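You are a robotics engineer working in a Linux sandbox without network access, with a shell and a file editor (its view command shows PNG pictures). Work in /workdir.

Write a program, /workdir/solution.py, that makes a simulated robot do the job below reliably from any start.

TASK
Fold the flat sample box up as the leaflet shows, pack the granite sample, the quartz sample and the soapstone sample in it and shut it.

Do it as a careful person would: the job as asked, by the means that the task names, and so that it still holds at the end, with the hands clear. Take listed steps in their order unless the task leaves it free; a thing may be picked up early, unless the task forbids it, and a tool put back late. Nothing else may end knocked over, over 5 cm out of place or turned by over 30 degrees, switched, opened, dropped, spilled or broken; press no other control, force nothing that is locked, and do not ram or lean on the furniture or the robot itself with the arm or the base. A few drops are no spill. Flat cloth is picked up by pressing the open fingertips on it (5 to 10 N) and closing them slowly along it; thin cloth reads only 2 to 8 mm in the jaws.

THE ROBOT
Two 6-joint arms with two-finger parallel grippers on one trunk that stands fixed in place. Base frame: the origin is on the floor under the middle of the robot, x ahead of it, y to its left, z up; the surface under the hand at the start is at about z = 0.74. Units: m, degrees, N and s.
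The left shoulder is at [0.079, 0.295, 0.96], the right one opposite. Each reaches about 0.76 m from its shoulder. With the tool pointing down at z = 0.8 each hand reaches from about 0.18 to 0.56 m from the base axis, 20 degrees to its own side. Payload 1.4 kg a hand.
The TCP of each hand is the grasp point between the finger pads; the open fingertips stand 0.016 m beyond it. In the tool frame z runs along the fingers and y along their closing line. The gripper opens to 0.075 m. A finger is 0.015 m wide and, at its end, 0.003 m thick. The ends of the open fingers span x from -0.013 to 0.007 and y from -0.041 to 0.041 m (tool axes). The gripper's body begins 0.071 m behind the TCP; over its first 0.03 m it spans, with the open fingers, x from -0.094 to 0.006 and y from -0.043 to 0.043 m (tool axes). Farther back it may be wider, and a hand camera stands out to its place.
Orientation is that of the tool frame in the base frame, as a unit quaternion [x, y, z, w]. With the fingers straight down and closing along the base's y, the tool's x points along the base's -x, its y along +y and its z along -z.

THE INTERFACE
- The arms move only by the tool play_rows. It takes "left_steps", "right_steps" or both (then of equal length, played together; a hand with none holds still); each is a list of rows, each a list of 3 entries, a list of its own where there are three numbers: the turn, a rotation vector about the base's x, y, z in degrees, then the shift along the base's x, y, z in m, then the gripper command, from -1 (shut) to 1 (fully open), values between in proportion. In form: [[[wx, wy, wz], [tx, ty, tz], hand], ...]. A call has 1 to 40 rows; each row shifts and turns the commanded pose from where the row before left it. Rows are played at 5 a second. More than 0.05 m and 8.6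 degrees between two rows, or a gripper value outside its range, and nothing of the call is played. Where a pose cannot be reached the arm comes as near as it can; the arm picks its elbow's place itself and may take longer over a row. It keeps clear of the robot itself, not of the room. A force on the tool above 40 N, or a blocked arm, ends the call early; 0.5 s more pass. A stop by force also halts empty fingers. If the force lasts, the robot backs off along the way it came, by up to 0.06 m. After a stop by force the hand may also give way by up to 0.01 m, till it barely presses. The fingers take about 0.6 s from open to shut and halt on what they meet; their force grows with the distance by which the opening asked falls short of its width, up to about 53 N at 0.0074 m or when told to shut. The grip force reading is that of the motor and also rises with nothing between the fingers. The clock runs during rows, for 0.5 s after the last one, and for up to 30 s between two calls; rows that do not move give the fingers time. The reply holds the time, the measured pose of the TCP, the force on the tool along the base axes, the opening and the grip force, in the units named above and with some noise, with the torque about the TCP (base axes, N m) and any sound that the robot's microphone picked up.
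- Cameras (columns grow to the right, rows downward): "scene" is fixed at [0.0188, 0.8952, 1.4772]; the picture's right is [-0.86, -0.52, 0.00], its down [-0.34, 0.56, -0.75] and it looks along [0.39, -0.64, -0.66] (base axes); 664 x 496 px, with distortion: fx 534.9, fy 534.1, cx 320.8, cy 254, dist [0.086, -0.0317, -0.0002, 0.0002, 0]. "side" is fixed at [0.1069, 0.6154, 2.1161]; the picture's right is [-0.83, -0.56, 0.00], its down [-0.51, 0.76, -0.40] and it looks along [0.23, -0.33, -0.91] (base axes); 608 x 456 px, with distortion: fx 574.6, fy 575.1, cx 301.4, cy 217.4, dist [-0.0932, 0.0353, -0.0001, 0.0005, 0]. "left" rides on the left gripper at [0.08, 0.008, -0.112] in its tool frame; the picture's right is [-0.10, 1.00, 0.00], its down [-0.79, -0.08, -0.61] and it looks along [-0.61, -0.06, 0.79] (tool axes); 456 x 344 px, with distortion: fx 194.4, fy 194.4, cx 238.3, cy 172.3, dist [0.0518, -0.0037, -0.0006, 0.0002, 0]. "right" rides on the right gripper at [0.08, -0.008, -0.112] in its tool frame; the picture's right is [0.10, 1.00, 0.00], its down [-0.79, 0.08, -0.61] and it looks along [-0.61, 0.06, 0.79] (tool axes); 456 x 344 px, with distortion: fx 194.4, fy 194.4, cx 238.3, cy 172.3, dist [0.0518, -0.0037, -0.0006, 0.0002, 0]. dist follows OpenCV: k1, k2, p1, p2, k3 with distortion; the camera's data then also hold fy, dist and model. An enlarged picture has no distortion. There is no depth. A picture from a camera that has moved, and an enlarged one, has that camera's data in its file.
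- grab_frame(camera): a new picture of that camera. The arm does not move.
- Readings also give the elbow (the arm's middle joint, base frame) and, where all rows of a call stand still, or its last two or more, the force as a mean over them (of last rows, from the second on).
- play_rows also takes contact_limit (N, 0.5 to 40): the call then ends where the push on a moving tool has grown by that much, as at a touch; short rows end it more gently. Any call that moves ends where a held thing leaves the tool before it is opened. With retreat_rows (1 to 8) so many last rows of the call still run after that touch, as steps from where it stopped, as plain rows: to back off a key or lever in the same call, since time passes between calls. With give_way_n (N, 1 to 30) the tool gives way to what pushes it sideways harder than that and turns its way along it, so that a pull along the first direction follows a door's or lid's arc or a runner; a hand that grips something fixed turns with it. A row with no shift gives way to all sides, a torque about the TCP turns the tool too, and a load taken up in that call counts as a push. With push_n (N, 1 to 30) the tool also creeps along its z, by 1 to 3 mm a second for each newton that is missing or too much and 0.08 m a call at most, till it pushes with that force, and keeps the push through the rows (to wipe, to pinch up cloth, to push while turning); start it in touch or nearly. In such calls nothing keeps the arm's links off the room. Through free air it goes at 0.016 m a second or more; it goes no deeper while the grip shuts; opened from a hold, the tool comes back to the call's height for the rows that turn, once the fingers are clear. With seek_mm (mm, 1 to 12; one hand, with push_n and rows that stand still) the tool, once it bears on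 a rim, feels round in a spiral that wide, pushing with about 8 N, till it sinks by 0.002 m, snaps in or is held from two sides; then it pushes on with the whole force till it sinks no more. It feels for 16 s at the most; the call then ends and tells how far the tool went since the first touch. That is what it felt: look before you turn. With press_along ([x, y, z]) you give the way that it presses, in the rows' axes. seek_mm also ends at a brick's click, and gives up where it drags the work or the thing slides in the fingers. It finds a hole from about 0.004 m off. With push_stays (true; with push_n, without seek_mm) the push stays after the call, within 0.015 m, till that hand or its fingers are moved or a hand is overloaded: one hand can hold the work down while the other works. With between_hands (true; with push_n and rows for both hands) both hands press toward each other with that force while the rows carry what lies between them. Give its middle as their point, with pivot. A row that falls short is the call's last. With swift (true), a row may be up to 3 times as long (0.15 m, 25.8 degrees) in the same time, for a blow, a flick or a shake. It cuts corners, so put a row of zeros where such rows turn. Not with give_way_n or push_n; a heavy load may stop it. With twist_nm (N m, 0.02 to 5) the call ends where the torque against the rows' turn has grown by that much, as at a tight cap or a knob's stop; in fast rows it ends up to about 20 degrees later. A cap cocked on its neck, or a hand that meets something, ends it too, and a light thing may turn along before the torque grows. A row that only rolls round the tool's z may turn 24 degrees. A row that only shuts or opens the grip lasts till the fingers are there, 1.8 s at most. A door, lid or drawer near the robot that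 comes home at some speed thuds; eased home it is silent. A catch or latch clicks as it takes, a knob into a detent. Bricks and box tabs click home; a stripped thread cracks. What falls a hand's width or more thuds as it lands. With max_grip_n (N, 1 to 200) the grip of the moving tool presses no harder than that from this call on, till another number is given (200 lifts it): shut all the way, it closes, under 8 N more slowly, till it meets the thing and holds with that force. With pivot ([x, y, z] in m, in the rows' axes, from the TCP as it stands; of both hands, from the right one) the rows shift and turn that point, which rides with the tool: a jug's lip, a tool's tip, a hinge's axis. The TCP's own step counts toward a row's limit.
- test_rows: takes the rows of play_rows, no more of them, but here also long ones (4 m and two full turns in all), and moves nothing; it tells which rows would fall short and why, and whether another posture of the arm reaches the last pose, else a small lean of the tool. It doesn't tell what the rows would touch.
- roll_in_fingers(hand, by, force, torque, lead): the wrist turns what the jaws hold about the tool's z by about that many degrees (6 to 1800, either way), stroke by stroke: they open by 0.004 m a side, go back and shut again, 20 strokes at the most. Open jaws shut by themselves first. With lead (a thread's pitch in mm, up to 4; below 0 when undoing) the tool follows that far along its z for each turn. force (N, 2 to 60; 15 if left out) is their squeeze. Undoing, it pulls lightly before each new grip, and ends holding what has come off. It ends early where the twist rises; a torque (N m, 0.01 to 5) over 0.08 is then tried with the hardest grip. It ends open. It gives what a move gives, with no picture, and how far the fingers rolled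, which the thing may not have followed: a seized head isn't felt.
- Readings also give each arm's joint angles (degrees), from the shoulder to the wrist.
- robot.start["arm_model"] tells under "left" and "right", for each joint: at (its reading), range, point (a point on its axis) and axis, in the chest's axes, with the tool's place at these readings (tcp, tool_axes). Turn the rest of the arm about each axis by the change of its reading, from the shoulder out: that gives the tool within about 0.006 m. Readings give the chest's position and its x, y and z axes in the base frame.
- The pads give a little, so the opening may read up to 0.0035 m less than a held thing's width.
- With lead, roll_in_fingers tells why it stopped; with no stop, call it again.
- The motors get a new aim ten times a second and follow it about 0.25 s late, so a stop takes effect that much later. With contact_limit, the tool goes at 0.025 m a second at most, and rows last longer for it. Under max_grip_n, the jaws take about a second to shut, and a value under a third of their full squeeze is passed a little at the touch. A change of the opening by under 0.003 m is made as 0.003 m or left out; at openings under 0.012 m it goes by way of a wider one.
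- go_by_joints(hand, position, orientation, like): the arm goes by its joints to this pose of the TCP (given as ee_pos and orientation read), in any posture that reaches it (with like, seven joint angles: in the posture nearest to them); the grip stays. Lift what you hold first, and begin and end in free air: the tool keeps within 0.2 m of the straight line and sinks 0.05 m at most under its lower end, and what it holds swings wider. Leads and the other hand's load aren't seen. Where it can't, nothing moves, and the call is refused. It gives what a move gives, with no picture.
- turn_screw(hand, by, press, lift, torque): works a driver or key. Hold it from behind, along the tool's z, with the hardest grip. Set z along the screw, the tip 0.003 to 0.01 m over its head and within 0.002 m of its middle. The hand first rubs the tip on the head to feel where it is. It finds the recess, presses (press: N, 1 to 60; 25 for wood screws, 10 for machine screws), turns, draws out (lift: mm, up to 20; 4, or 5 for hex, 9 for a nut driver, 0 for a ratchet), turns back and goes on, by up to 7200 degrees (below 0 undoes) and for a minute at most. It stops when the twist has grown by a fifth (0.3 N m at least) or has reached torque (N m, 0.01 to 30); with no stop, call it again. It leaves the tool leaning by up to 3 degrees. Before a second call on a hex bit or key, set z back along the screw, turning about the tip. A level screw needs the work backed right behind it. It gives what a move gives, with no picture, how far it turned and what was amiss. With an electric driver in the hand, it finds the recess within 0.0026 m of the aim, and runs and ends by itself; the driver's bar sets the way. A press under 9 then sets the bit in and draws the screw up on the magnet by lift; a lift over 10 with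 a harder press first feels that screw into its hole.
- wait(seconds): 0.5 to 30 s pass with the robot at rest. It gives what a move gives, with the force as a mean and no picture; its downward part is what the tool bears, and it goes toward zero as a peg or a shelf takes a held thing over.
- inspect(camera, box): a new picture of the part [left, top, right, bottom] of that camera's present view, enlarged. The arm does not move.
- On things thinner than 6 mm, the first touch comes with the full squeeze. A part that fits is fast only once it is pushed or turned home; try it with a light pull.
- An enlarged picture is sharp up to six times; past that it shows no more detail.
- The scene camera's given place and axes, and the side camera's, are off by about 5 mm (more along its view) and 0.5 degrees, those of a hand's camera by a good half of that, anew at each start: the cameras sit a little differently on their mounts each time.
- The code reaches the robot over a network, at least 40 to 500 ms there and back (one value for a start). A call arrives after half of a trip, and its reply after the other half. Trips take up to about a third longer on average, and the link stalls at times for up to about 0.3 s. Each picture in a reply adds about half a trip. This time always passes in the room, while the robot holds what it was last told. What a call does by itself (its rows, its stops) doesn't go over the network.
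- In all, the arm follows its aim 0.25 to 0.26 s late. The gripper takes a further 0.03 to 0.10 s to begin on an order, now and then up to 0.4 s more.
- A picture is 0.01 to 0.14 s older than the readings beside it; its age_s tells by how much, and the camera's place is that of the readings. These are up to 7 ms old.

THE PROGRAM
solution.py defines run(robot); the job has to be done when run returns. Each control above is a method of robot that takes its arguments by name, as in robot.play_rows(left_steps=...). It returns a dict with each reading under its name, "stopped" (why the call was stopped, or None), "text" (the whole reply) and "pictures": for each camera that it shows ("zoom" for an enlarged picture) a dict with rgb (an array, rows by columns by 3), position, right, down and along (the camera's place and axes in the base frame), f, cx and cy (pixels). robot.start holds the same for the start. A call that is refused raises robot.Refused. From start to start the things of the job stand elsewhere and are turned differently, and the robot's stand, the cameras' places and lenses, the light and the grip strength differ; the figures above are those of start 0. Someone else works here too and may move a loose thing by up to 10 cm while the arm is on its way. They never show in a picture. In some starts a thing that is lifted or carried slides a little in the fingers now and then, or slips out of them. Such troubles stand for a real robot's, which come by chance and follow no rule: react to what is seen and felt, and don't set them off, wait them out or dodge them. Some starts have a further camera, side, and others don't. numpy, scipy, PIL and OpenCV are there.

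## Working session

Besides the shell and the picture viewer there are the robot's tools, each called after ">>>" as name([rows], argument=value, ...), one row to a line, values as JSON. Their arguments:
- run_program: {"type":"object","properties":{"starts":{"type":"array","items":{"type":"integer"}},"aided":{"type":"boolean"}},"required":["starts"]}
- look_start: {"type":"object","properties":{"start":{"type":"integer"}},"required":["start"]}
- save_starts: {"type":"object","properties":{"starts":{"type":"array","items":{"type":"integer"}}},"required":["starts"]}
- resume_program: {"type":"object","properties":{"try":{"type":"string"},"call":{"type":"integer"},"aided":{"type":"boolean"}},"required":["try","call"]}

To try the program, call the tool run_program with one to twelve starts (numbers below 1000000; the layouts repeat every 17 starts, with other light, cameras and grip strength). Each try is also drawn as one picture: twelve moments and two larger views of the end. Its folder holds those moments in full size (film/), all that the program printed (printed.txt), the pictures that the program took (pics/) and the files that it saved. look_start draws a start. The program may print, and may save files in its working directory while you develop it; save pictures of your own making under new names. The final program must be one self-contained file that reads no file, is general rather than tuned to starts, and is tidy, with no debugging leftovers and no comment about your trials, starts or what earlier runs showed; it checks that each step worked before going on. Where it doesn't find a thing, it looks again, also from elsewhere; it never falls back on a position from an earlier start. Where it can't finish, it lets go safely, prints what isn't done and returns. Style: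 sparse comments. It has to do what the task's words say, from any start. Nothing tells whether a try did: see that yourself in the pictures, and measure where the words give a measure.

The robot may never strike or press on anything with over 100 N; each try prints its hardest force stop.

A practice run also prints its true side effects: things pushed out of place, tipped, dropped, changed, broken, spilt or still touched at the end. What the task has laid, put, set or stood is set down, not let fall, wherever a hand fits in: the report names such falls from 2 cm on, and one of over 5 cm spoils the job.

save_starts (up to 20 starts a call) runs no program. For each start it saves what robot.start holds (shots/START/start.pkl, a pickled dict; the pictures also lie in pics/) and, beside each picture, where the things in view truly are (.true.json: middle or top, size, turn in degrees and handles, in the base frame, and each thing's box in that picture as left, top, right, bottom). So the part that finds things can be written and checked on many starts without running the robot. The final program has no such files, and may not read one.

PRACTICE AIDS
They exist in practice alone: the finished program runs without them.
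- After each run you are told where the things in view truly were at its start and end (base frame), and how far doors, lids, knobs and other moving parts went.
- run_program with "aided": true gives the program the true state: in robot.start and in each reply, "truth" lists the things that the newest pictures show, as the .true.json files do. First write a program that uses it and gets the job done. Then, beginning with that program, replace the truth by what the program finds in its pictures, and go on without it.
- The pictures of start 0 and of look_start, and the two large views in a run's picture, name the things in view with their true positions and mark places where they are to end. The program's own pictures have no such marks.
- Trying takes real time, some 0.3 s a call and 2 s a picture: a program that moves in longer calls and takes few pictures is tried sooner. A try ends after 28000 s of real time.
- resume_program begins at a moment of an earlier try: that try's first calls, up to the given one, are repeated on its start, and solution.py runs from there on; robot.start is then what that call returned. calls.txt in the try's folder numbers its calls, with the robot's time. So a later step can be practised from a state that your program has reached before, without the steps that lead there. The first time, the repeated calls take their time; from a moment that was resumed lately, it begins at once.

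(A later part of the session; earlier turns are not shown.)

```bash
cd /workdir && ls && tail -8 solution.py && ls runs | tail -5 && wc -l src/*.py && diff -r src /tmp/src_106 && echo same
```

```text
__pycache__
build.py
dev
lg
mk.sh
pics
runs
shots
solution.py
src
start0
        s.args=a; checkpoint(s,'before %s %s'%(name,a[:1])); return f(s,*a,**k)
    setattr(type(B),name,g)
def pick(robot,*cands):
    import re
    def t(c): return float(re.search(r'== checkpoint .* call %d t ([\d.]+)'%c[1],open(glob.glob('/workdir/runs/%s*/log.txt'%c[0])[0]).read())[1])
    c=min(cands,key=lambda c:abs(t(c)-robot.start['clock'])); log('resumed',c,t(c),robot.start['clock']); return c
SAVE=True; FORCES=36
def run(robot): drive(robot)
101_start6
102_start6
103_start8
104_start8
105_start8
    78 src/a_geom.py
   135 src/b_arm.py
   137 src/c_card.py
   108 src/d_vision.py
   236 src/e_world.py
   110 src/e_z_room.py
   206 src/f_motion.py
    82 src/g_plan.py
   213 src/h_work.py
   188 src/i_ways.py
   389 src/j_fold.py
   396 src/k_job.py
  2278 total
same
```

>>> run_program(starts=[43405,17824,25002,48125,45430,36942,2042,32456,17379,45227,3647,10948], aided=true)

```text
start 43405: the program ran to its end; ended at 1820 s after 1025 calls; force stops 8, the hardest at 48 N; side effects: none; picture: runs/106_start43405/film.png
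truly, at the start (base frame, m): flat sample box middle [0.418, 0.265, 0.741], turned -108.0 degrees; granite sample middle [0.484, -0.011, 0.764], turned -104.0 degrees; flat sample box inside top [0.42, 0.264, 0.743], turned -108.0 degrees; quartz sample middle [0.462, -0.086, 0.764], turned -109.0 degrees; soapstone sample middle [0.441, -0.161, 0.764], turned -105.0 degrees; flat sample box right front ear middle [0.282, 0.185, 0.741], turned to -0.0 degrees (shut 90.0, open 0.0); flat sample box front wall middle [0.32, 0.296, 0.741], turned to -0.0 degrees (shut 90.0, open 0.0); flat sample box wall top middle [0.296, 0.304, 0.741], turned to -0.0 degrees (shut 90.0, open 0.0); flat sample box right side middle [0.382, 0.152, 0.741], turned to 0.0 degrees (shut 90.0, open 0.0); flat sample box inner wall middle [0.273, 0.311, 0.741], turned to -0.0 degrees (shut 90.0, open 0.0); stone sample board middle [0.462, -0.086, 0.747], turned -106.0 degrees; flat sample box right back ear middle [0.48, 0.121, 0.741], turned to 0.0 degrees (shut 90.0, open 0.0); flat sample box left front ear middle [0.354, 0.409, 0.741], turned to -0.0 degrees (shut 90.0, open 0.0); flat sample box back wall middle [0.517, 0.233, 0.741], turned to -0.0 degrees (shut 90.0, open 0.0); flat sample box left side middle [0.454, 0.378, 0.741], turned to 0.0 degrees (shut 90.0, open 0.0); flat sample box left back ear middle [0.552, 0.346, 0.741], turned to 0.0 degrees (shut 90.0, open 0.0)
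truly, at the end (base frame, m): flat sample box middle [0.396, 0.364, 0.741], turned -179.0 degrees; granite sample middle [0.337, 0.359, 0.753], turned 0.0 degrees; flat sample box inside top [0.396, 0.362, 0.743], turned -179.0 degrees; quartz sample middle [0.447, 0.353, 0.753], turned 1.0 degrees; soapstone sample middle [0.393, 0.356, 0.753], turned 1.0 degrees; flat sample box right front ear middle [0.325, 0.441, 0.763], turned to 89.5 degrees (shut 90.0, open 0.0); flat sample box wall top middle [0.395, 0.442, 0.784], turned to 92.9 degrees (shut 90.0, open 0.0); flat sample box right side middle [0.299, 0.362, 0.763], turned to 89.7 degrees (shut 90.0, open 0.0); flat sample box front wall middle [0.395, 0.445, 0.763], turned to 89.3 degrees (shut 90.0, open 0.0); flat sample box inner wall middle [0.395, 0.438, 0.763], turned to 86.2 degrees (shut 90.0, open 0.0); stone sample board middle [0.463, -0.086, 0.747], turned -106.0 degrees; flat sample box left front ear middle [0.464, 0.443, 0.762], turned to 89.6 degrees (shut 90.0, open 0.0); flat sample box right back ear middle [0.325, 0.283, 0.763], turned to 87.5 degrees (shut 90.0, open 0.0)
truly, parts that move: flat sample box right front ear turns from 90 (shut) to 0 (open) degrees: -0 at the start, -21.9 to 152.5 on the way, 89.5 at the end; flat sample box front wall turns from 90 (shut) to 0 (open) degrees: -0 at the start, -5.1 to 91.5 on the way, 89.3 at the end; flat sample box wall top turns from 90 (shut) to 0 (open) degrees: -0 at the start, -0 to 98.5 on the way, 92.9 at the end; flat sample box right side turns from 90 (shut) to 0 (open) degrees: 0 at the start, 0 to 144.1 on the way, 89.7 at the end; flat sample box inner wall turns from 90 (shut) to 0 (open) degrees: -0 at the start, -0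 to 107.2 on the way, 86.2 at the end; flat sample box right back ear turns from 90 (shut) to 0 (open) degrees: 0 at the start, -21.9 to 154.6 on the way, 87.5 at the end; flat sample box left front ear turns from 90 (shut) to 0 (open) degrees: -0 at the start, -13.7 to 167.3 on the way, 89.6 at the end; flat sample box back wall turns from 90 (shut) to 0 (open) degrees: -0 at the start, -0.1 to 1.1 on the way, 0 at the end
GAVE UP the left hand met too much resistance

start 17824: the program ran to its end; ended at 1202 s after 673 calls; force stops 0; side effects: none; picture: runs/106_start17824/film.png
truly, at the start (base frame, m): flat sample box middle [0.424, 0.182, 0.741], turned -85.0 degrees; granite sample middle [0.473, -0.099, 0.764], turned 10.0 degrees; flat sample box inside top [0.426, 0.183, 0.743], turned -85.0 degrees; quartz sample middle [0.55, -0.088, 0.764], turned 5.0 degrees; soapstone sample middle [0.627, -0.077, 0.764], turned 9.0 degrees; flat sample box wall top middle [0.297, 0.171, 0.741], turned to -0.0 degrees (shut 90.0, open 0.0); flat sample box inner wall middle [0.272, 0.168, 0.741], turned to -0.0 degrees (shut 90.0, open 0.0); flat sample box front wall middle [0.322, 0.173, 0.741], turned to -0.0 degrees (shut 90.0, open 0.0); flat sample box right front ear middle [0.33, 0.055, 0.741], turned to -0.0 degrees (shut 90.0, open 0.0); flat sample box left front ear middle [0.309, 0.29, 0.741], turned to -0.0 degrees (shut 90.0, open 0.0); flat sample box right side middle [0.435, 0.065, 0.741], turned to 0.0 degrees (shut 90.0, open 0.0); flat sample box left side middle [0.414, 0.3, 0.741], turned to 0.0 degrees (shut 90.0, open 0.0); flat sample box back wall middle [0.527, 0.192, 0.741], turned to -0.0 degrees (shut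 90.0, open 0.0); flat sample box right back ear middle [0.537, 0.075, 0.741], turned to 0.0 degrees (shut 90.0, open 0.0); flat sample box left back ear middle [0.516, 0.309, 0.741], turned to 0.0 degrees (shut 90.0, open 0.0); flat sample box lid middle [0.625, 0.201, 0.741], turned to 0.0 degrees (shut 90.0, open 0.0)
truly, at the end (base frame, m): flat sample box middle [0.396, 0.332, 0.742], turned -177.0 degrees; granite sample middle [0.473, -0.099, 0.764], turned 10.0 degrees; flat sample box inside top [0.396, 0.33, 0.743], turned -177.0 degrees; quartz sample middle [0.55, -0.088, 0.764], turned 5.0 degrees; soapstone sample middle [0.627, -0.077, 0.764], turned 9.0 degrees; flat sample box right front ear middle [0.318, 0.408, 0.768], turned to 87.3 degrees (shut 90.0, open 0.0); flat sample box right side middle [0.295, 0.327, 0.763], turned to 78.9 degrees (shut 90.0, open 0.0); flat sample box inner wall middle [0.388, 0.484, 0.742], turned to 0.1 degrees (shut 90.0, open 0.0); flat sample box wall top middle [0.389, 0.46, 0.742], turned to -0.1 degrees (shut 90.0, open 0.0); flat sample box front wall middle [0.39, 0.435, 0.742], turned to 0.1 degrees (shut 90.0, open 0.0); flat sample box left front ear middle [0.466, 0.415, 0.768], turned to 88.1 degrees (shut 90.0, open 0.0); flat sample box right back ear middle [0.323, 0.249, 0.767], turned to 86.4 degrees (shut 90.0, open 0.0); scrap tray middle [0.65, -0.295, 0.753], turned -90.0 degrees; stone sample board middle [0.55, -0.088, 0.747], turned 8.0 degrees; flat sample box left side middle [0.496, 0.337, 0.763], turned to 77.8 degrees (shut 90.0, open 0.0)
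truly, parts that move: flat sample box wall top turns from 90 (shut) to 0 (open) degrees: -0 at the start, -0.3 to 9.6 on the way, -0.1 at the end; flat sample box inner wall turns from 90 (shut) to 0 (open) degrees: -0 at the start, -0.1 to 8.3 on the way, 0.1 at the end; flat sample box front wall turns from 90 (shut) to 0 (open) degrees: -0 at the start, -0 to 13.9 on the way, 0.1 at the end; flat sample box right front ear turns from 90 (shut) to 0 (open) degrees: -0 at the start, -15.4 to 156.2 on the way, 87.3 at the end; flat sample box left front ear turns from 90 (shut) to 0 (open) degrees: -0 at the start, -13.6 to 158 on the way, 88.1 at the end; flat sample box right side turns from 90 (shut) to 0 (open) degrees: 0 at the start, 0 to 141.7 on the way, 78.9 at the end; flat sample box left side turns from 90 (shut) to 0 (open) degrees: 0 at the start, 0 to 140.9 on the way, 77.8 at the end; flat sample box back wall turns from 90 (shut) to 0 (open) degrees: -0 at the start, -0 to -0 on the way, -0 at the end
GAVE UP the front wall does not come up

start 25002: the program ran to its end; ended at 1227 s after 644 calls; force stops 0; side effects: none; picture: runs/106_start25002/film.png
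truly, at the start (base frame, m): flat sample box middle [0.352, 0.138, 0.741], turned -81.0 degrees; granite sample middle [0.375, -0.08, 0.764], turned -4.0 degrees; flat sample box inside top [0.354, 0.138, 0.743], turned -81.0 degrees; quartz sample middle [0.453, -0.089, 0.764], turned -9.0 degrees; soapstone sample middle [0.53, -0.097, 0.764], turned -5.0 degrees; flat sample box left side middle [0.333, 0.254, 0.741], turned to 0.0 degrees (shut 90.0, open 0.0); flat sample box back wall middle [0.454, 0.154, 0.741], turned to -0.0 degrees (shut 90.0, open 0.0); flat sample box front wall middle [0.25, 0.121, 0.741], turned to -0.0 degrees (shut 90.0, open 0.0); flat sample box left back ear middle [0.435, 0.27, 0.741], turned to 0.0 degrees (shut 90.0, open 0.0); flat sample box wall top middle [0.226, 0.117, 0.741], turned to -0.0 degrees (shut 90.0, open 0.0); flat sample box left front ear middle [0.229, 0.237, 0.741], turned to 0.0 degrees (shut 90.0, open 0.0); flat sample box right side middle [0.371, 0.021, 0.741], turned to 0.0 degrees (shut 90.0, open 0.0); flat sample box inner wall middle [0.202, 0.113, 0.741], turned to -0.0 degrees (shut 90.0, open 0.0); flat sample box right back ear middle [0.473, 0.038, 0.741], turned to 0.0 degrees (shut 90.0, open 0.0); flat sample box right front ear middle [0.268, 0.004, 0.741], turned to 0.0 degrees (shut 90.0, open 0.0); flat sample box lid middle [0.551, 0.17, 0.741], turned to 0.0 degrees (shut 90.0, open 0.0)
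truly, at the end (base frame, m): flat sample box middle [0.384, 0.317, 0.741], turned -180.0 degrees; granite sample middle [0.324, 0.31, 0.753], turned 0.0 degrees; flat sample box inside top [0.384, 0.315, 0.743], turned -180.0 degrees; quartz sample middle [0.435, 0.307, 0.753], turned 0.0 degrees; soapstone sample middle [0.383, 0.312, 0.753], turned 1.0 degrees; flat sample box right front ear middle [0.314, 0.395, 0.763], turned to 89.5 degrees (shut 90.0, open 0.0); flat sample box wall top middle [0.384, 0.396, 0.784], turned to 94.9 degrees (shut 90.0, open 0.0); flat sample box front wall middle [0.384, 0.399, 0.763], turned to 89.4 degrees (shut 90.0, open 0.0); flat sample box right side middle [0.288, 0.317, 0.763], turned to 89.8 degrees (shut 90.0, open 0.0); flat sample box inner wall middle [0.384, 0.392, 0.763], turned to 84.2 degrees (shut 90.0, open 0.0); flat sample box right lid wing middle [0.292, 0.312, 0.765], turned to 90.8 degrees (shut 90.0, open 0.0); flat sample box lid flap middle [0.384, 0.387, 0.761], turned to 84.3 degrees (shut 90.0, open 0.0); flat sample box lid middle [0.384, 0.31, 0.781], turned to 95.2 degrees (shut 90.0, open 0.0); scrap tray middle [0.6, -0.295, 0.753], turned -90.0 degrees; flat sample box left front ear middle [0.453, 0.396, 0.763], turned to 89.5 degrees (shut 90.0, open 0.0); stone sample board middle [0.453, -0.089, 0.747], turned -6.0 degrees
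truly, parts that move: flat sample box left side turns from 90 (shut) to 0 (open) degrees: 0 at the start, 0 to 142.5 on the way, 89.8 at the end; flat sample box back wall turns from 90 (shut) to 0 (open) degrees: -0 at the start, -0.6 to 90.7 on the way, 87.2 at the end; flat sample box front wall turns from 90 (shut) to 0 (open) degrees: -0 at the start, -0 to 91.5 on the way, 89.4 at the end; flat sample box left back ear turns from 90 (shut) to 0 (open) degrees: 0 at the start, -17.7 to 159.4 on the way, 91.2 at the end; flat sample box wall top turns from 90 (shut) to 0 (open) degrees: -0 at the start, -0 to 97.2 on the way, 94.9 at the end; flat sample box left front ear turns from 90 (shut) to 0 (open) degrees: 0 at the start, -17.7 to 157.3 on the way, 89.5 at the end; flat sample box right side turns from 90 (shut) to 0 (open) degrees: 0 at the start, 0 to 149.7 on the way, 89.8 at the end; flat sample box inner wall turns from 90 (shut) to 0 (open) degrees: -0 at the start, -0 to 109.8 on the way, 84.2 at the end
DONE

start 48125: the program ran to its end; ended at 1527 s after 663 calls; force stops 0; side effects: none; picture: runs/106_start48125/film.png
truly, at the start (base frame, m): flat sample box middle [0.413, 0.222, 0.741], turned -80.0 degrees; granite sample middle [0.405, -0.033, 0.764], turned 12.0 degrees; flat sample box inside top [0.414, 0.222, 0.743], turned -80.0 degrees; quartz sample middle [0.482, -0.019, 0.764], turned 7.0 degrees; soapstone sample middle [0.558, -0.006, 0.764], turned 11.0 degrees; flat sample box wall top middle [0.286, 0.2, 0.741], turned to -0.0 degrees (shut 90.0, open 0.0); flat sample box inner wall middle [0.262, 0.196, 0.741], turned to 0.0 degrees (shut 90.0, open 0.0); flat sample box front wall middle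 [0.311, 0.204, 0.741], turned to -0.0 degrees (shut 90.0, open 0.0); flat sample box right front ear middle [0.329, 0.088, 0.741], turned to -0.0 degrees (shut 90.0, open 0.0); flat sample box left front ear middle [0.288, 0.32, 0.741], turned to -0.0 degrees (shut 90.0, open 0.0); flat sample box right side middle [0.433, 0.106, 0.741], turned to 0.0 degrees (shut 90.0, open 0.0); flat sample box left side middle [0.392, 0.339, 0.741], turned to 0.0 degrees (shut 90.0, open 0.0); flat sample box back wall middle [0.514, 0.24, 0.741], turned to -0.0 degrees (shut 90.0, open 0.0); flat sample box right back ear middle [0.534, 0.124, 0.741], turned to 0.0 degrees (shut 90.0, open 0.0); flat sample box left back ear middle [0.493, 0.356, 0.741], turned to 0.0 degrees (shut 90.0, open 0.0); stone sample board middle [0.482, -0.019, 0.747], turned 10.0 degrees
truly, at the end (base frame, m): flat sample box middle [0.383, 0.361, 0.741], turned -179.0 degrees; granite sample middle [0.33, 0.359, 0.753], turned 2.0 degrees; flat sample box inside top [0.383, 0.359, 0.743], turned -179.0 degrees; quartz sample middle [0.436, 0.357, 0.753], turned 2.0 degrees; soapstone sample middle [0.384, 0.338, 0.753], turned 1.0 degrees; flat sample box right front ear middle [0.312, 0.438, 0.763], turned to 89.5 degrees (shut 90.0, open 0.0); flat sample box wall top middle [0.382, 0.439, 0.784], turned to 94.9 degrees (shut 90.0, open 0.0); flat sample box right side middle [0.287, 0.359, 0.763], turned to 89.8 degrees (shut 90.0, open 0.0); flat sample box right lid wing middle [0.291, 0.354, 0.765], turned to 89.2 degrees (shut 90.0, open 0.0); flat sample box front wall middle [0.382, 0.443, 0.763], turned to 89.4 degrees (shut 90.0, open 0.0); flat sample box inner wall middle [0.382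, 0.435, 0.763], turned to 84.1 degrees (shut 90.0, open 0.0); flat sample box lid flap middle [0.382, 0.431, 0.761], turned to 84.3 degrees (shut 90.0, open 0.0); flat sample box lid middle [0.383, 0.354, 0.781], turned to 95.2 degrees (shut 90.0, open 0.0); flat sample box left front ear middle [0.451, 0.441, 0.763], turned to 89.5 degrees (shut 90.0, open 0.0); flat sample box right back ear middle [0.313, 0.281, 0.763], turned to 89.3 degrees (shut 90.0, open 0.0); flat sample box back wall middle [0.385, 0.278, 0.763], turned to 87.2 degrees (shut 90.0, open 0.0)
truly, parts that move: flat sample box wall top turns from 90 (shut) to 0 (open) degrees: -0 at the start, -0.2 to 97.4 on the way, 94.9 at the end; flat sample box inner wall turns from 90 (shut) to 0 (open) degrees: 0 at the start, 0 to 108.8 on the way, 84.1 at the end; flat sample box front wall turns from 90 (shut) to 0 (open) degrees: -0 at the start, -0 to 91.4 on the way, 89.4 at the end; flat sample box right front ear turns from 90 (shut) to 0 (open) degrees: -0 at the start, -21.9 to 152.4 on the way, 89.5 at the end; flat sample box left front ear turns from 90 (shut) to 0 (open) degrees: -0 at the start, -18.1 to 156.1 on the way, 89.5 at the end; flat sample box right side turns from 90 (shut) to 0 (open) degrees: 0 at the start, 0 to 144.2 on the way, 89.8 at the end; flat sample box left side turns from 90 (shut) to 0 (open) degrees: 0 at the start, 0 to 142.6 on the way, 89.8 at the end; flat sample box back wall turns from 90 (shut) to 0 (open) degrees: -0 at the start, -0.2 to 91 on the way, 87.2 at the end
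DONE

start 45430: the program ran to its end; ended at 1151 s after 661 calls; force stops 0; side effects: none; picture: runs/106_start45430/film.png
truly, at the start (base frame, m): flat sample box middle [0.481, 0.151, 0.741], turned -65.0 degrees; granite sample middle [0.425, -0.078, 0.764], turned -89.0 degrees; flat sample box inside top [0.482, 0.151, 0.743], turned -65.0 degrees; quartz sample middle [0.424, -0.156, 0.764], turned -94.0 degrees; soapstone sample middle [0.423, -0.234, 0.764], turned -90.0 degrees; flat sample box inner wall middle [0.343, 0.085, 0.741], turned to 0.0 degrees (shut 90.0, open 0.0); flat sample box wall top middle [0.365, 0.096, 0.741], turned to -0.0 degrees (shut 90.0, open 0.0); flat sample box front wall middle [0.387, 0.106, 0.741], turned to -0.0 degrees (shut 90.0, open 0.0); flat sample box left front ear middle [0.335, 0.212, 0.741], turned to -0.0 degrees (shut 90.0, open 0.0); flat sample box right front ear middle [0.436, -0.001, 0.741], turned to -0.0 degrees (shut 90.0, open 0.0); flat sample box left side middle [0.43, 0.257, 0.741], turned to 0.0 degrees (shut 90.0, open 0.0); flat sample box right side middle [0.531, 0.044, 0.741], turned to 0.0 degrees (shut 90.0, open 0.0); stone sample board middle [0.424, -0.156, 0.747], turned -91.0 degrees; flat sample box back wall middle [0.574, 0.195, 0.741], turned to -0.0 degrees (shut 90.0, open 0.0); flat sample box left back ear middle [0.523, 0.301, 0.741], turned to 0.0 degrees (shut 90.0, open 0.0); flat sample box right back ear middle [0.624, 0.088, 0.741], turned to 0.0 degrees (shut 90.0, open 0.0)
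truly, at the end (base frame, m): flat sample box middle [0.399, 0.318, 0.741], turned 179.0 degrees; granite sample middle [0.339, 0.314, 0.753], turned 180.0 degrees; flat sample box inside top [0.399, 0.317, 0.743], turned 179.0 degrees; quartz sample middle [0.453, 0.309, 0.753], turned 179.0 degrees; soapstone sample middle [0.397, 0.313, 0.753], turned 179.0 degrees; flat sample box right front ear middle [0.331, 0.398, 0.763], turned to 89.5 degrees (shut 90.0, open 0.0); stone sample board middle [0.424, -0.156, 0.747], turned -91.0 degrees; flat sample box wall top middle [0.401, 0.397, 0.784], turned to 94.5 degrees (shut 90.0, open 0.0); flat sample box right side middle [0.303, 0.32, 0.763], turned to 89.7 degrees (shut 90.0, open 0.0); flat sample box right lid wing middle [0.307, 0.315, 0.765], turned to 91.3 degrees (shut 90.0, open 0.0); flat sample box front wall middle [0.401, 0.4, 0.763], turned to 89.4 degrees (shut 90.0, open 0.0); flat sample box inner wall middle [0.401, 0.393, 0.763], turned to 84.5 degrees (shut 90.0, open 0.0); flat sample box lid flap middle [0.4, 0.388, 0.761], turned to 84.3 degrees (shut 90.0, open 0.0); flat sample box lid middle [0.399, 0.311, 0.781], turned to 95.2 degrees (shut 90.0, open 0.0); flat sample box left front ear middle [0.47, 0.395, 0.763], turned to 89.5 degrees (shut 90.0, open 0.0); flat sample box right back ear middle [0.325, 0.241, 0.763], turned to 89.3 degrees (shut 90.0, open 0.0)
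truly, parts that move: flat sample box inner wall turns from 90 (shut) to 0 (open) degrees: 0 at the start, 0 to 107.9 on the way, 84.5 at the end; flat sample box wall top turns from 90 (shut) to 0 (open) degrees: -0 at the start, -0 to 97.9 on the way, 94.5 at the end; flat sample box front wall turns from 90 (shut) to 0 (open) degrees: -0 at the start, -0 to 91.4 on the way, 89.4 at the end; flat sample box left front ear turns from 90 (shut) to 0 (open) degrees: -0 at the start, -13.5 to 157.3 on the way, 89.5 at the end; flat sample box right front ear turns from 90 (shut) to 0 (open) degrees: -0 at the start, -20.7 to 151.5 on the way, 89.5 at the end; flat sample box left side turns from 90 (shut) to 0 (open) degrees: 0 at the start, 0 to 140.8 on the way, 89.7 at the end; flat sample box right side turns from 90 (shut) to 0 (open) degrees: 0 at the start, 0 to 145.6 on the way, 89.7 at the end; flat sample box back wall turns from 90 (shut) to 0 (open) degrees: -0 at the start, -0.9 to 90.8 on the way, 87.2 at the end
DONE

start 36942: the program ran to its end; ended at 1371 s after 690 calls; force stops 0; side effects: none; picture: runs/106_start36942/film.png
truly, at the start (base frame, m): flat sample box middle [0.413, 0.115, 0.741], turned -102.0 degrees; granite sample middle [0.371, -0.132, 0.764], turned -4.0 degrees; flat sample box inside top [0.415, 0.114, 0.743], turned -102.0 degrees; quartz sample middle [0.449, -0.14, 0.764], turned -9.0 degrees; soapstone sample middle [0.527, -0.147, 0.764], turned -5.0 degrees; flat sample box inner wall middle [0.264, 0.146, 0.741], turned to 0.0 degrees (shut 90.0, open 0.0); flat sample box wall top middle [0.288, 0.141, 0.741], turned to -0.0 degrees (shut 90.0, open 0.0); flat sample box front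 wall middle [0.312, 0.136, 0.741], turned to -0.0 degrees (shut 90.0, open 0.0); flat sample box right front ear middle [0.286, 0.021, 0.741], turned to -0.0 degrees (shut 90.0, open 0.0); flat sample box right side middle [0.389, -0.001, 0.741], turned to 0.0 degrees (shut 90.0, open 0.0); stone sample board middle [0.449, -0.14, 0.747], turned -6.0 degrees; flat sample box left front ear middle [0.335, 0.252, 0.741], turned to -0.0 degrees (shut 90.0, open 0.0); flat sample box left side middle [0.438, 0.23, 0.741], turned to 0.0 degrees (shut 90.0, open 0.0); flat sample box right back ear middle [0.489, -0.022, 0.741], turned to 0.0 degrees (shut 90.0, open 0.0); flat sample box back wall middle [0.514, 0.093, 0.741], turned to -0.0 degrees (shut 90.0, open 0.0); flat sample box left back ear middle [0.538, 0.209, 0.741], turned to 0.0 degrees (shut 90.0, open 0.0)
truly, at the end (base frame, m): flat sample box middle [0.414, 0.309, 0.742], turned -179.0 degrees; granite sample middle [0.371, -0.132, 0.764], turned -4.0 degrees; flat sample box inside top [0.414, 0.307, 0.743], turned -179.0 degrees; quartz sample middle [0.449, -0.14, 0.764], turned -9.0 degrees; soapstone sample middle [0.527, -0.147, 0.764], turned -5.0 degrees; flat sample box right front ear middle [0.34, 0.386, 0.766], turned to 88.8 degrees (shut 90.0, open 0.0); stone sample board middle [0.449, -0.14, 0.747], turned -6.0 degrees; flat sample box inner wall middle [0.411, 0.461, 0.742], turned to 0.0 degrees (shut 90.0, open 0.0); flat sample box right side middle [0.315, 0.306, 0.763], turned to 82.4 degrees (shut 90.0, open 0.0); flat sample box wall top middle [0.411, 0.437, 0.742], turned to -0.2 degrees (shut 90.0, open 0.0); flat sample box front wall middle [0.412, 0.412, 0.742],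 turned to 0.1 degrees (shut 90.0, open 0.0); scrap tray middle [0.6, -0.345, 0.753], turned -90.0 degrees; flat sample box left front ear middle [0.487, 0.39, 0.768], turned to 87.9 degrees (shut 90.0, open 0.0); flat sample box right back ear middle [0.341, 0.227, 0.766], turned to 86.9 degrees (shut 90.0, open 0.0)
truly, parts that move: flat sample box inner wall turns from 90 (shut) to 0 (open) degrees: 0 at the start, 0 to 3 on the way, 0 at the end; flat sample box wall top turns from 90 (shut) to 0 (open) degrees: -0 at the start, -0.2 to 3.6 on the way, -0.2 at the end; flat sample box front wall turns from 90 (shut) to 0 (open) degrees: -0 at the start, -0 to 6.6 on the way, 0.1 at the end; flat sample box right front ear turns from 90 (shut) to 0 (open) degrees: -0 at the start, -25.6 to 156.2 on the way, 88.8 at the end; flat sample box right side turns from 90 (shut) to 0 (open) degrees: 0 at the start, 0 to 145.4 on the way, 82.4 at the end; flat sample box left front ear turns from 90 (shut) to 0 (open) degrees: -0 at the start, -21.9 to 155.7 on the way, 87.9 at the end; flat sample box left side turns from 90 (shut) to 0 (open) degrees: 0 at the start, 0 to 144 on the way, 78.8 at the end; flat sample box right back ear turns from 90 (shut) to 0 (open) degrees: 0 at the start, -25.6 to 153.8 on the way, 86.9 at the end
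GAVE UP the front wall does not come up

start 2042: the program ran to its end; ended at 1285 s after 667 calls; force stops 1, the hardest at 50 N; side effects: none; picture: runs/106_start2042/film.png
truly, at the start (base frame, m): flat sample box middle [0.386, 0.197, 0.741], turned -98.0 degrees; granite sample middle [0.401, -0.163, 0.764], turned 94.0 degrees; flat sample box inside top [0.388, 0.197, 0.743], turned -98.0 degrees; quartz sample middle [0.399, -0.085, 0.764], turned 89.0 degrees; soapstone sample middle [0.397, -0.007, 0.764], turned 93.0 degrees; flat sample box front wall middle [0.284, 0.212, 0.741], turned to -0.0 degrees (shut 90.0, open 0.0); flat sample box wall top middle [0.259, 0.215, 0.741], turned to -0.0 degrees (shut 90.0, open 0.0); flat sample box inner wall middle [0.235, 0.218, 0.741], turned to 0.0 degrees (shut 90.0, open 0.0); flat sample box left front ear middle [0.298, 0.329, 0.741], turned to -0.0 degrees (shut 90.0, open 0.0); flat sample box left side middle [0.402, 0.314, 0.741], turned to 0.0 degrees (shut 90.0, open 0.0); flat sample box right front ear middle [0.265, 0.095, 0.741], turned to -0.0 degrees (shut 90.0, open 0.0); flat sample box right side middle [0.37, 0.08, 0.741], turned to 0.0 degrees (shut 90.0, open 0.0); flat sample box back wall middle [0.488, 0.183, 0.741], turned to -0.0 degrees (shut 90.0, open 0.0); flat sample box left back ear middle [0.504, 0.3, 0.741], turned to 0.0 degrees (shut 90.0, open 0.0); flat sample box right back ear middle [0.471, 0.066, 0.741], turned to 0.0 degrees (shut 90.0, open 0.0); flat sample box lid middle [0.585, 0.169, 0.741], turned to 0.0 degrees (shut 90.0, open 0.0)
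truly, at the end (base frame, m): flat sample box middle [0.371, 0.353, 0.742], turned -178.0 degrees; granite sample middle [0.401, -0.163, 0.764], turned 94.0 degrees; flat sample box inside top [0.371, 0.351, 0.743], turned -178.0 degrees; quartz sample middle [0.399, -0.085, 0.764], turned 89.0 degrees; soapstone sample middle [0.397, -0.007, 0.764], turned 93.0 degrees; flat sample box right front ear middle [0.297, 0.43, 0.765], turned to 86.2 degrees (shut 90.0, open 0.0); flat sample box inner wall middle [0.368, 0.447, 0.795], turned to 75.3 degrees (shut 90.0, open 0.0); flat sample box wall top middle [0.367, 0.462, 0.779], turned to 13.0 degrees (shut 90.0, open 0.0); flat sample box front wall middle [0.368, 0.448, 0.759], turned to 52.7 degrees (shut 90.0, open 0.0); flat sample box right side middle [0.273, 0.349, 0.763], turned to 86.7 degrees (shut 90.0, open 0.0); flat sample box left front ear middle [0.441, 0.435, 0.767], turned to 87.8 degrees (shut 90.0, open 0.0); stone sample board middle [0.399, -0.085, 0.747], turned 92.0 degrees; flat sample box right back ear middle [0.3, 0.271, 0.764], turned to 88.3 degrees (shut 90.0, open 0.0); scrap tray middle [0.6, -0.245, 0.753], turned -90.0 degrees; flat sample box left side middle [0.471, 0.356, 0.763], turned to 80.5 degrees (shut 90.0, open 0.0)
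truly, parts that move: flat sample box front wall turns from 90 (shut) to 0 (open) degrees: -0 at the start, -0 to 91.6 on the way, 52.7 at the end; flat sample box wall top turns from 90 (shut) to 0 (open) degrees: -0 at the start, -14.5 to 98.3 on the way, 13 at the end; flat sample box inner wall turns from 90 (shut) to 0 (open) degrees: 0 at the start, 0 to 126.8 on the way, 75.3 at the end; flat sample box left front ear turns from 90 (shut) to 0 (open) degrees: -0 at the start, -22.6 to 156 on the way, 87.8 at the end; flat sample box left side turns from 90 (shut) to 0 (open) degrees: 0 at the start, 0 to 144.3 on the way, 80.5 at the end; flat sample box right front ear turns from 90 (shut) to 0 (open) degrees: -0 at the start, -39.8 to 153.2 on the way, 86.2 at the end; flat sample box right side turns from 90 (shut) to 0 (open) degrees: 0 at the start, 0 to 151.7 on the way, 86.7 at the end; flat sample box back wall turns from 90 (shut) to 0 (open) degrees: -0 at the start, -1 to 13.2 on the way, 0 at the end
GAVE UP the inner wall does not come down

start 32456: the program ran to its end; ended at 1596 s after 691 calls; force stops 0; side effects: none; picture: runs/106_start32456/film.png
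truly, at the start (base frame, m): flat sample box middle [0.399, 0.19, 0.741], turned -104.0 degrees; granite sample middle [0.432, -0.013, 0.764], turned -92.0 degrees; flat sample box inside top [0.4, 0.19, 0.743], turned -104.0 degrees; quartz sample middle [0.427, -0.091, 0.764], turned -97.0 degrees; soapstone sample middle [0.422, -0.169, 0.764], turned -93.0 degrees; flat sample box right front ear middle [0.268, 0.101, 0.741], turned to -0.0 degrees (shut 90.0, open 0.0); flat sample box front wall middle [0.299, 0.215, 0.741], turned to -0.0 degrees (shut 90.0, open 0.0); flat sample box wall top middle [0.274, 0.221, 0.741], turned to -0.0 degrees (shut 90.0, open 0.0); flat sample box inner wall middle [0.251, 0.227, 0.741], turned to -0.0 degrees (shut 90.0, open 0.0); flat sample box right side middle [0.37, 0.075, 0.741], turned to 0.0 degrees (shut 90.0, open 0.0); stone sample board middle [0.427, -0.091, 0.747], turned -94.0 degrees; flat sample box left front ear middle [0.325, 0.33, 0.741], turned to 0.0 degrees (shut 90.0, open 0.0); flat sample box left side middle [0.427, 0.305, 0.741], turned to 0.0 degrees (shut 90.0, open 0.0); flat sample box right back ear middle [0.47, 0.051, 0.741], turned to 0.0 degrees (shut 90.0, open 0.0); flat sample box back wall middle [0.499, 0.165, 0.741], turned to -0.0 degrees (shut 90.0, open 0.0); flat sample box left back ear middle [0.527, 0.28, 0.741], turned to 0.0 degrees (shut 90.0, open 0.0)
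truly, at the end (base frame, m): flat sample box middle [0.373, 0.366, 0.742], turned -179.0 degrees; granite sample middle [0.432, -0.013, 0.764], turned -92.0 degrees; flat sample box inside top [0.373, 0.365, 0.743], turned -179.0 degrees; quartz sample middle [0.427, -0.091, 0.764], turned -97.0 degrees; soapstone sample middle [0.422, -0.169, 0.764], turned -93.0 degrees; flat sample box right front ear middle [0.299, 0.444, 0.767], turned to 89.0 degrees (shut 90.0, open 0.0); flat sample box right side middle [0.273, 0.365, 0.763], turned to 80.2 degrees (shut 90.0, open 0.0); flat sample box inner wall middle [0.372, 0.519, 0.742], turned to 0.0 degrees (shut 90.0, open 0.0); flat sample box wall top middle [0.372, 0.495, 0.742], turned to -0.2 degrees (shut 90.0, open 0.0); flat sample box front wall middle [0.372, 0.47, 0.742], turned to 0.1 degrees (shut 90.0, open 0.0); flat sample box right back ear middle [0.298, 0.287, 0.767], turned to 89.0 degrees (shut 90.0, open 0.0); flat sample box left front ear middle [0.448, 0.445, 0.769], turned to 90.3 degrees (shut 90.0, open 0.0); stone sample board middle [0.427, -0.091, 0.747], turned -94.0 degrees; flat sample box left side middle [0.475, 0.367, 0.763], turned to 76.8 degrees (shut 90.0, open 0.0); flat sample box back wall middle [0.375, 0.263, 0.742], turned to 0.0 degrees (shut 90.0, open 0.0); flat sample box left back ear middle [0.452, 0.288, 0.768], turned to 88.7 degrees (shut 90.0, open 0.0)
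truly, parts that move: flat sample box right front ear turns from 90 (shut) to 0 (open) degrees: -0 at the start, -16.5 to 151.3 on the way, 89 at the end; flat sample box front wall turns from 90 (shut) to 0 (open) degrees: -0 at the start, -0 to 14.6 on the way, 0.1 at the end; flat sample box wall top turns from 90 (shut) to 0 (open) degrees: -0 at the start, -0.2 to 9.7 on the way, -0.2 at the end; flat sample box inner wall turns from 90 (shut) to 0 (open) degrees: -0 at the start, -0.1 to 8.4 on the way, 0 at the end; flat sample box right side turns from 90 (shut) to 0 (open) degrees: 0 at the start, 0 to 142.1 on the way, 80.2 at the end; flat sample box left front ear turns from 90 (shut) to 0 (open) degrees: 0 at the start, -20 to 158.8 on the way, 90.3 at the end; flat sample box left side turns from 90 (shut) to 0 (open) degrees: 0 at the start, 0 to 143.3 on the way, 76.8 at the end; flat sample box right back ear turns from 90 (shut) to 0 (open) degrees: 0 at the start, -16.5 to 157.2 on the way, 89 at the end
GAVE UP the right hand has come down on something

start 17379: the program ran to its end; ended at 1194 s after 618 calls; force stops 0; side effects: none; picture: runs/106_start17379/film.png
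truly, at the start (base frame, m): flat sample box middle [0.427, 0.203, 0.741], turned -82.0 degrees; granite sample middle [0.448, -0.008, 0.764], turned -106.0 degrees; flat sample box inside top [0.429, 0.203, 0.743], turned -82.0 degrees; quartz sample middle [0.424, -0.082, 0.764], turned -111.0 degrees; soapstone sample middle [0.4, -0.156, 0.764], turned -107.0 degrees; stone sample board middle [0.424, -0.082, 0.747], turned -108.0 degrees; flat sample box right front ear middle [0.339, 0.072, 0.741], turned to -0.0 degrees (shut 90.0, open 0.0); flat sample box wall top middle [0.3, 0.186, 0.741], turned to -0.0 degrees (shut 90.0, open 0.0); flat sample box inner wall middle [0.276, 0.183, 0.741], turned to 0.0 degrees (shut 90.0, open 0.0); flat sample box front wall middle [0.325, 0.189, 0.741], turned to -0.0 degrees (shut 90.0, open 0.0); flat sample box right side middle [0.443, 0.086, 0.741], turned to 0.0 degrees (shut 90.0, open 0.0); flat sample box left front ear middle [0.307, 0.306, 0.741], turned to -0.0 degrees (shut 90.0, open 0.0); flat sample box left side middle [0.411, 0.32, 0.741], turned to 0.0 degrees (shut 90.0, open 0.0); flat sample box right back ear middle [0.545, 0.1, 0.741], turned to 0.0 degrees (shut 90.0, open 0.0); flat sample box back wall middle [0.53, 0.217, 0.741], turned to -0.0 degrees (shut 90.0, open 0.0); scrap tray middle [0.65, -0.145, 0.753], turned -90.0 degrees
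truly, at the end (base frame, m): flat sample box middle [-0.104, 0.382, 0.058], turned -109.0 degrees; granite sample middle [0.448, -0.008, 0.764], turned -106.0 degrees; quartz sample middle [0.424, -0.082, 0.764], turned -111.0 degrees; soapstone sample middle [0.4, -0.156, 0.764], turned -107.0 degrees; stone sample board middle [0.424, -0.082, 0.747], turned -108.0 degrees
truly, parts that move: flat sample box right front ear turns from 90 (shut) to 0 (open) degrees: -0 at the start, -19 to 150.6 on the way, 84.7 at the end; flat sample box wall top turns from 90 (shut) to 0 (open) degrees: -0 at the start, -14.1 to 99.5 on the way, 9.4 at the end; flat sample box inner wall turns from 90 (shut) to 0 (open) degrees: 0 at the start, 0 to 135.6 on the way, 95.3 at the end; flat sample box front wall turns from 90 (shut) to 0 (open) degrees: -0 at the start, -0 to 91.5 on the way, 45.5 at the end; flat sample box right side turns from 90 (shut) to 0 (open) degrees: 0 at the start, 0 to 143.1 on the way, 80.2 at the end; flat sample box left front ear turns from 90 (shut) to 0 (open) degrees: -0 at the start, -24.1 to 153.8 on the way, 82.7 at the end; flat sample box left side turns from 90 (shut) to 0 (open) degrees: 0 at the start, 0 to 144.8 on the way, 80.6 at the end; flat sample box right back ear turns from 90 (shut) to 0 (open) degrees: 0 at the start, -19 to 157.5 on the way, 87.7 at the end
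GAVE UP the box is not to be found

start 45227: the program ran to its end; ended at 1363 s after 696 calls; force stops 0; side effects: none; picture: runs/106_start45227/film.png
truly, at the start (base frame, m): flat sample box middle [0.379, 0.18, 0.741], turned -76.0 degrees; granite sample middle [0.416, -0.199, 0.764], turned 114.0 degrees; flat sample box inside top [0.38, 0.18, 0.743], turned -76.0 degrees; quartz sample middle [0.388, -0.126, 0.764], turned 109.0 degrees; soapstone sample middle [0.359, -0.054, 0.764], turned 113.0 degrees; flat sample box front wall middle [0.279, 0.154, 0.741], turned to -0.0 degrees (shut 90.0, open 0.0); flat sample box wall top middle [0.255, 0.148, 0.741], turned to -0.0 degrees (shut 90.0, open 0.0); flat sample box inner wall middle [0.231, 0.142, 0.741], turned to 0.0 degrees (shut 90.0, open 0.0); flat sample box right front ear middle [0.306, 0.04, 0.741], turned to -0.0 degrees (shut 90.0, open 0.0); flat sample box right side middle [0.408, 0.066, 0.741], turned to 0.0 degrees (shut 90.0, open 0.0); flat sample box left front ear middle [0.247, 0.268, 0.741], turned to -0.0 degrees (shut 90.0, open 0.0); flat sample box left side middle [0.349, 0.295, 0.741], turned to 0.0 degrees (shut 90.0, open 0.0); flat sample box back wall middle [0.479, 0.206, 0.741], turned to -0.0 degrees (shut 90.0, open 0.0); flat sample box right back ear middle [0.507, 0.091, 0.741], turned to 0.0 degrees (shut 90.0, open 0.0); flat sample box left back ear middle [0.449, 0.32, 0.741], turned to 0.0 degrees (shut 90.0, open 0.0); stone sample board middle [0.388, -0.126, 0.747], turned 112.0 degrees
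truly, at the end (base frame, m): flat sample box middle [0.389, 0.338, 0.742], turned -175.0 degrees; granite sample middle [0.416, -0.199, 0.764], turned 114.0 degrees; flat sample box inside top [0.389, 0.337, 0.743], turned -175.0 degrees; quartz sample middle [0.388, -0.126, 0.764], turned 109.0 degrees; soapstone sample middle [0.359, -0.054, 0.764], turned 113.0 degrees; flat sample box right front ear middle [0.31, 0.411, 0.767], turned to 88.6 degrees (shut 90.0, open 0.0); flat sample box inner wall middle [0.377, 0.49, 0.742], turned to 0.1 degrees (shut 90.0, open 0.0); flat sample box right side middle [0.289, 0.33, 0.763], turned to 81.1 degrees (shut 90.0, open 0.0); flat sample box wall top middle [0.379, 0.466, 0.742], turned to -0.1 degrees (shut 90.0, open 0.0); flat sample box front wall middle [0.38, 0.441, 0.742], turned to 0.1 degrees (shut 90.0, open 0.0); stone sample board middle [0.388, -0.126, 0.747], turned 112.0 degrees; flat sample box left front ear middle [0.457, 0.423, 0.769], turned to 88.1 degrees (shut 90.0, open 0.0); flat sample box right back ear middle [0.319, 0.254, 0.766], turned to 88.4 degrees (shut 90.0, open 0.0); scrap tray middle [0.6, -0.195, 0.753], turned -90.0 degrees; flat sample box left side middle [0.49, 0.346, 0.763], turned to 77.0 degrees (shut 90.0, open 0.0)
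truly, parts that move: flat sample box front wall turns from 90 (shut) to 0 (open) degrees: -0 at the start, -0 to 7.2 on the way, 0.1 at the end; flat sample box wall top turns from 90 (shut) to 0 (open) degrees: -0 at the start, -0.1 to 4.1 on the way, -0.1 at the end; flat sample box inner wall turns from 90 (shut) to 0 (open) degrees: 0 at the start, 0 to 3.4 on the way, 0.1 at the end; flat sample box right front ear turns from 90 (shut) to 0 (open) degrees: -0 at the start, -24.5 to 156.4 on the way, 88.6 at the end; flat sample box right side turns from 90 (shut) to 0 (open) degrees: 0 at the start, 0 to 145 on the way, 81.1 at the end; flat sample box left front ear turns from 90 (shut) to 0 (open) degrees: -0 at the start, -11.9 to 156.7 on the way, 88.1 at the end; flat sample box left side turns from 90 (shut) to 0 (open) degrees: 0 at the start, 0 to 141.9 on the way, 77 at the end; flat sample box back wall turns from 90 (shut) to 0 (open) degrees: -0 at the start, -0.8 to 0.1 on the way, -0 at the end
GAVE UP the front wall does not come up

start 3647: the program ran to its end; ended at 1331 s after 706 calls; force stops 0; side effects: none; picture: runs/106_start3647/film.png
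truly, at the start (base frame, m): flat sample box middle [0.433, 0.241, 0.741], turned 25.0 degrees; granite sample middle [0.39, -0.161, 0.764], turned 47.0 degrees; flat sample box inside top [0.433, 0.242, 0.743], turned 25.0 degrees; quartz sample middle [0.445, -0.106, 0.764], turned 42.0 degrees; soapstone sample middle [0.501, -0.051, 0.764], turned 46.0 degrees; flat sample box left side middle [0.326, 0.191, 0.741], turned to 0.0 degrees (shut 90.0, open 0.0); flat sample box left front ear middle [0.371, 0.095, 0.741], turned to -0.0 degrees (shut 90.0, open 0.0); flat sample box left back ear middle [0.283, 0.284, 0.741], turned to 0.0 degrees (shut 90.0, open 0.0); stone sample board middle [0.445, -0.106, 0.747], turned 45.0 degrees; flat sample box front wall middle [0.477, 0.147, 0.741], turned to -0.0 degrees (shut 90.0, open 0.0); flat sample box back wall middle [0.39, 0.334, 0.741], turned to -0.0 degrees (shut 90.0, open 0.0); flat sample box wall top middle [0.488, 0.125, 0.741], turned to -0.0 degrees (shut 90.0, open 0.0); flat sample box left lid wing middle [0.249, 0.38, 0.741], turned to 0.0 degrees (shut 90.0, open 0.0); flat sample box inner wall middle [0.498, 0.103, 0.741], turned to 0.0 degrees (shut 90.0, open 0.0); flat sample box lid middle [0.348, 0.423, 0.741], turned to -0.0 degrees (shut 90.0, open 0.0); flat sample box right side middle [0.54, 0.291, 0.741], turned to 0.0 degrees (shut 90.0, open 0.0)
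truly, at the end (base frame, m): flat sample box middle [0.384, 0.332, 0.742], turned -180.0 degrees; granite sample middle [0.39, -0.161, 0.764], turned 47.0 degrees; flat sample box inside top [0.384, 0.331, 0.743], turned -180.0 degrees; quartz sample middle [0.445, -0.106, 0.764], turned 42.0 degrees; soapstone sample middle [0.501, -0.051, 0.764], turned 46.0 degrees; flat sample box right front ear middle [0.311, 0.411, 0.767], turned to 88.2 degrees (shut 90.0, open 0.0); flat sample box right side middle [0.285, 0.332, 0.763], turned to 81.7 degrees (shut 90.0, open 0.0); flat sample box inner wall middle [0.383, 0.485, 0.742], turned to -0.2 degrees (shut 90.0, open 0.0); flat sample box wall top middle [0.383, 0.46, 0.742], turned to -0.2 degrees (shut 90.0, open 0.0); flat sample box front wall middle [0.384, 0.436, 0.742], turned to 0.2 degrees (shut 90.0, open 0.0); stone sample board middle [0.445, -0.106, 0.747], turned 45.0 degrees; flat sample box left front ear middle [0.457, 0.412, 0.767], turned to 88.1 degrees (shut 90.0, open 0.0); flat sample box right back ear middle [0.309, 0.253, 0.766], turned to 87.4 degrees (shut 90.0, open 0.0); flat sample box left side middle [0.484, 0.333, 0.763], turned to 81.3 degrees (shut 90.0, open 0.0)
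truly, parts that move: flat sample box left side turns from 90 (shut) to 0 (open) degrees: 0 at the start, 0 to 145 on the way, 81.3 at the end; flat sample box left front ear turns from 90 (shut) to 0 (open) degrees: -0 at the start, -19.3 to 157.3 on the way, 88.1 at the end; flat sample box left back ear turns from 90 (shut) to 0 (open) degrees: 0 at the start, -19.7 to 155.2 on the way, 86.9 at the end; flat sample box front wall turns from 90 (shut) to 0 (open) degrees: -0 at the start, -0 to 13.6 on the way, 0.2 at the end; flat sample box back wall turns from 90 (shut) to 0 (open) degrees: -0 at the start, -0 to 0.6 on the way, -0 at the end; flat sample box wall top turns from 90 (shut) to 0 (open) degrees: -0 at the start, -0.2 to 9.1 on the way, -0.2 at the end; flat sample box left lid wing turns from 90 (shut) to 0 (open) degrees: 0 at the start, 0 to 0.1 on the way, 0 at the end; flat sample box inner wall turns from 90 (shut) to 0 (open) degrees: 0 at the start, -0.2 to 7.9 on the way, -0.2 at the end
GAVE UP the front wall does not come up

start 10948: the program ran to its end; ended at 1056 s after 579 calls; force stops 0; side effects: none; picture: runs/106_start10948/film.png
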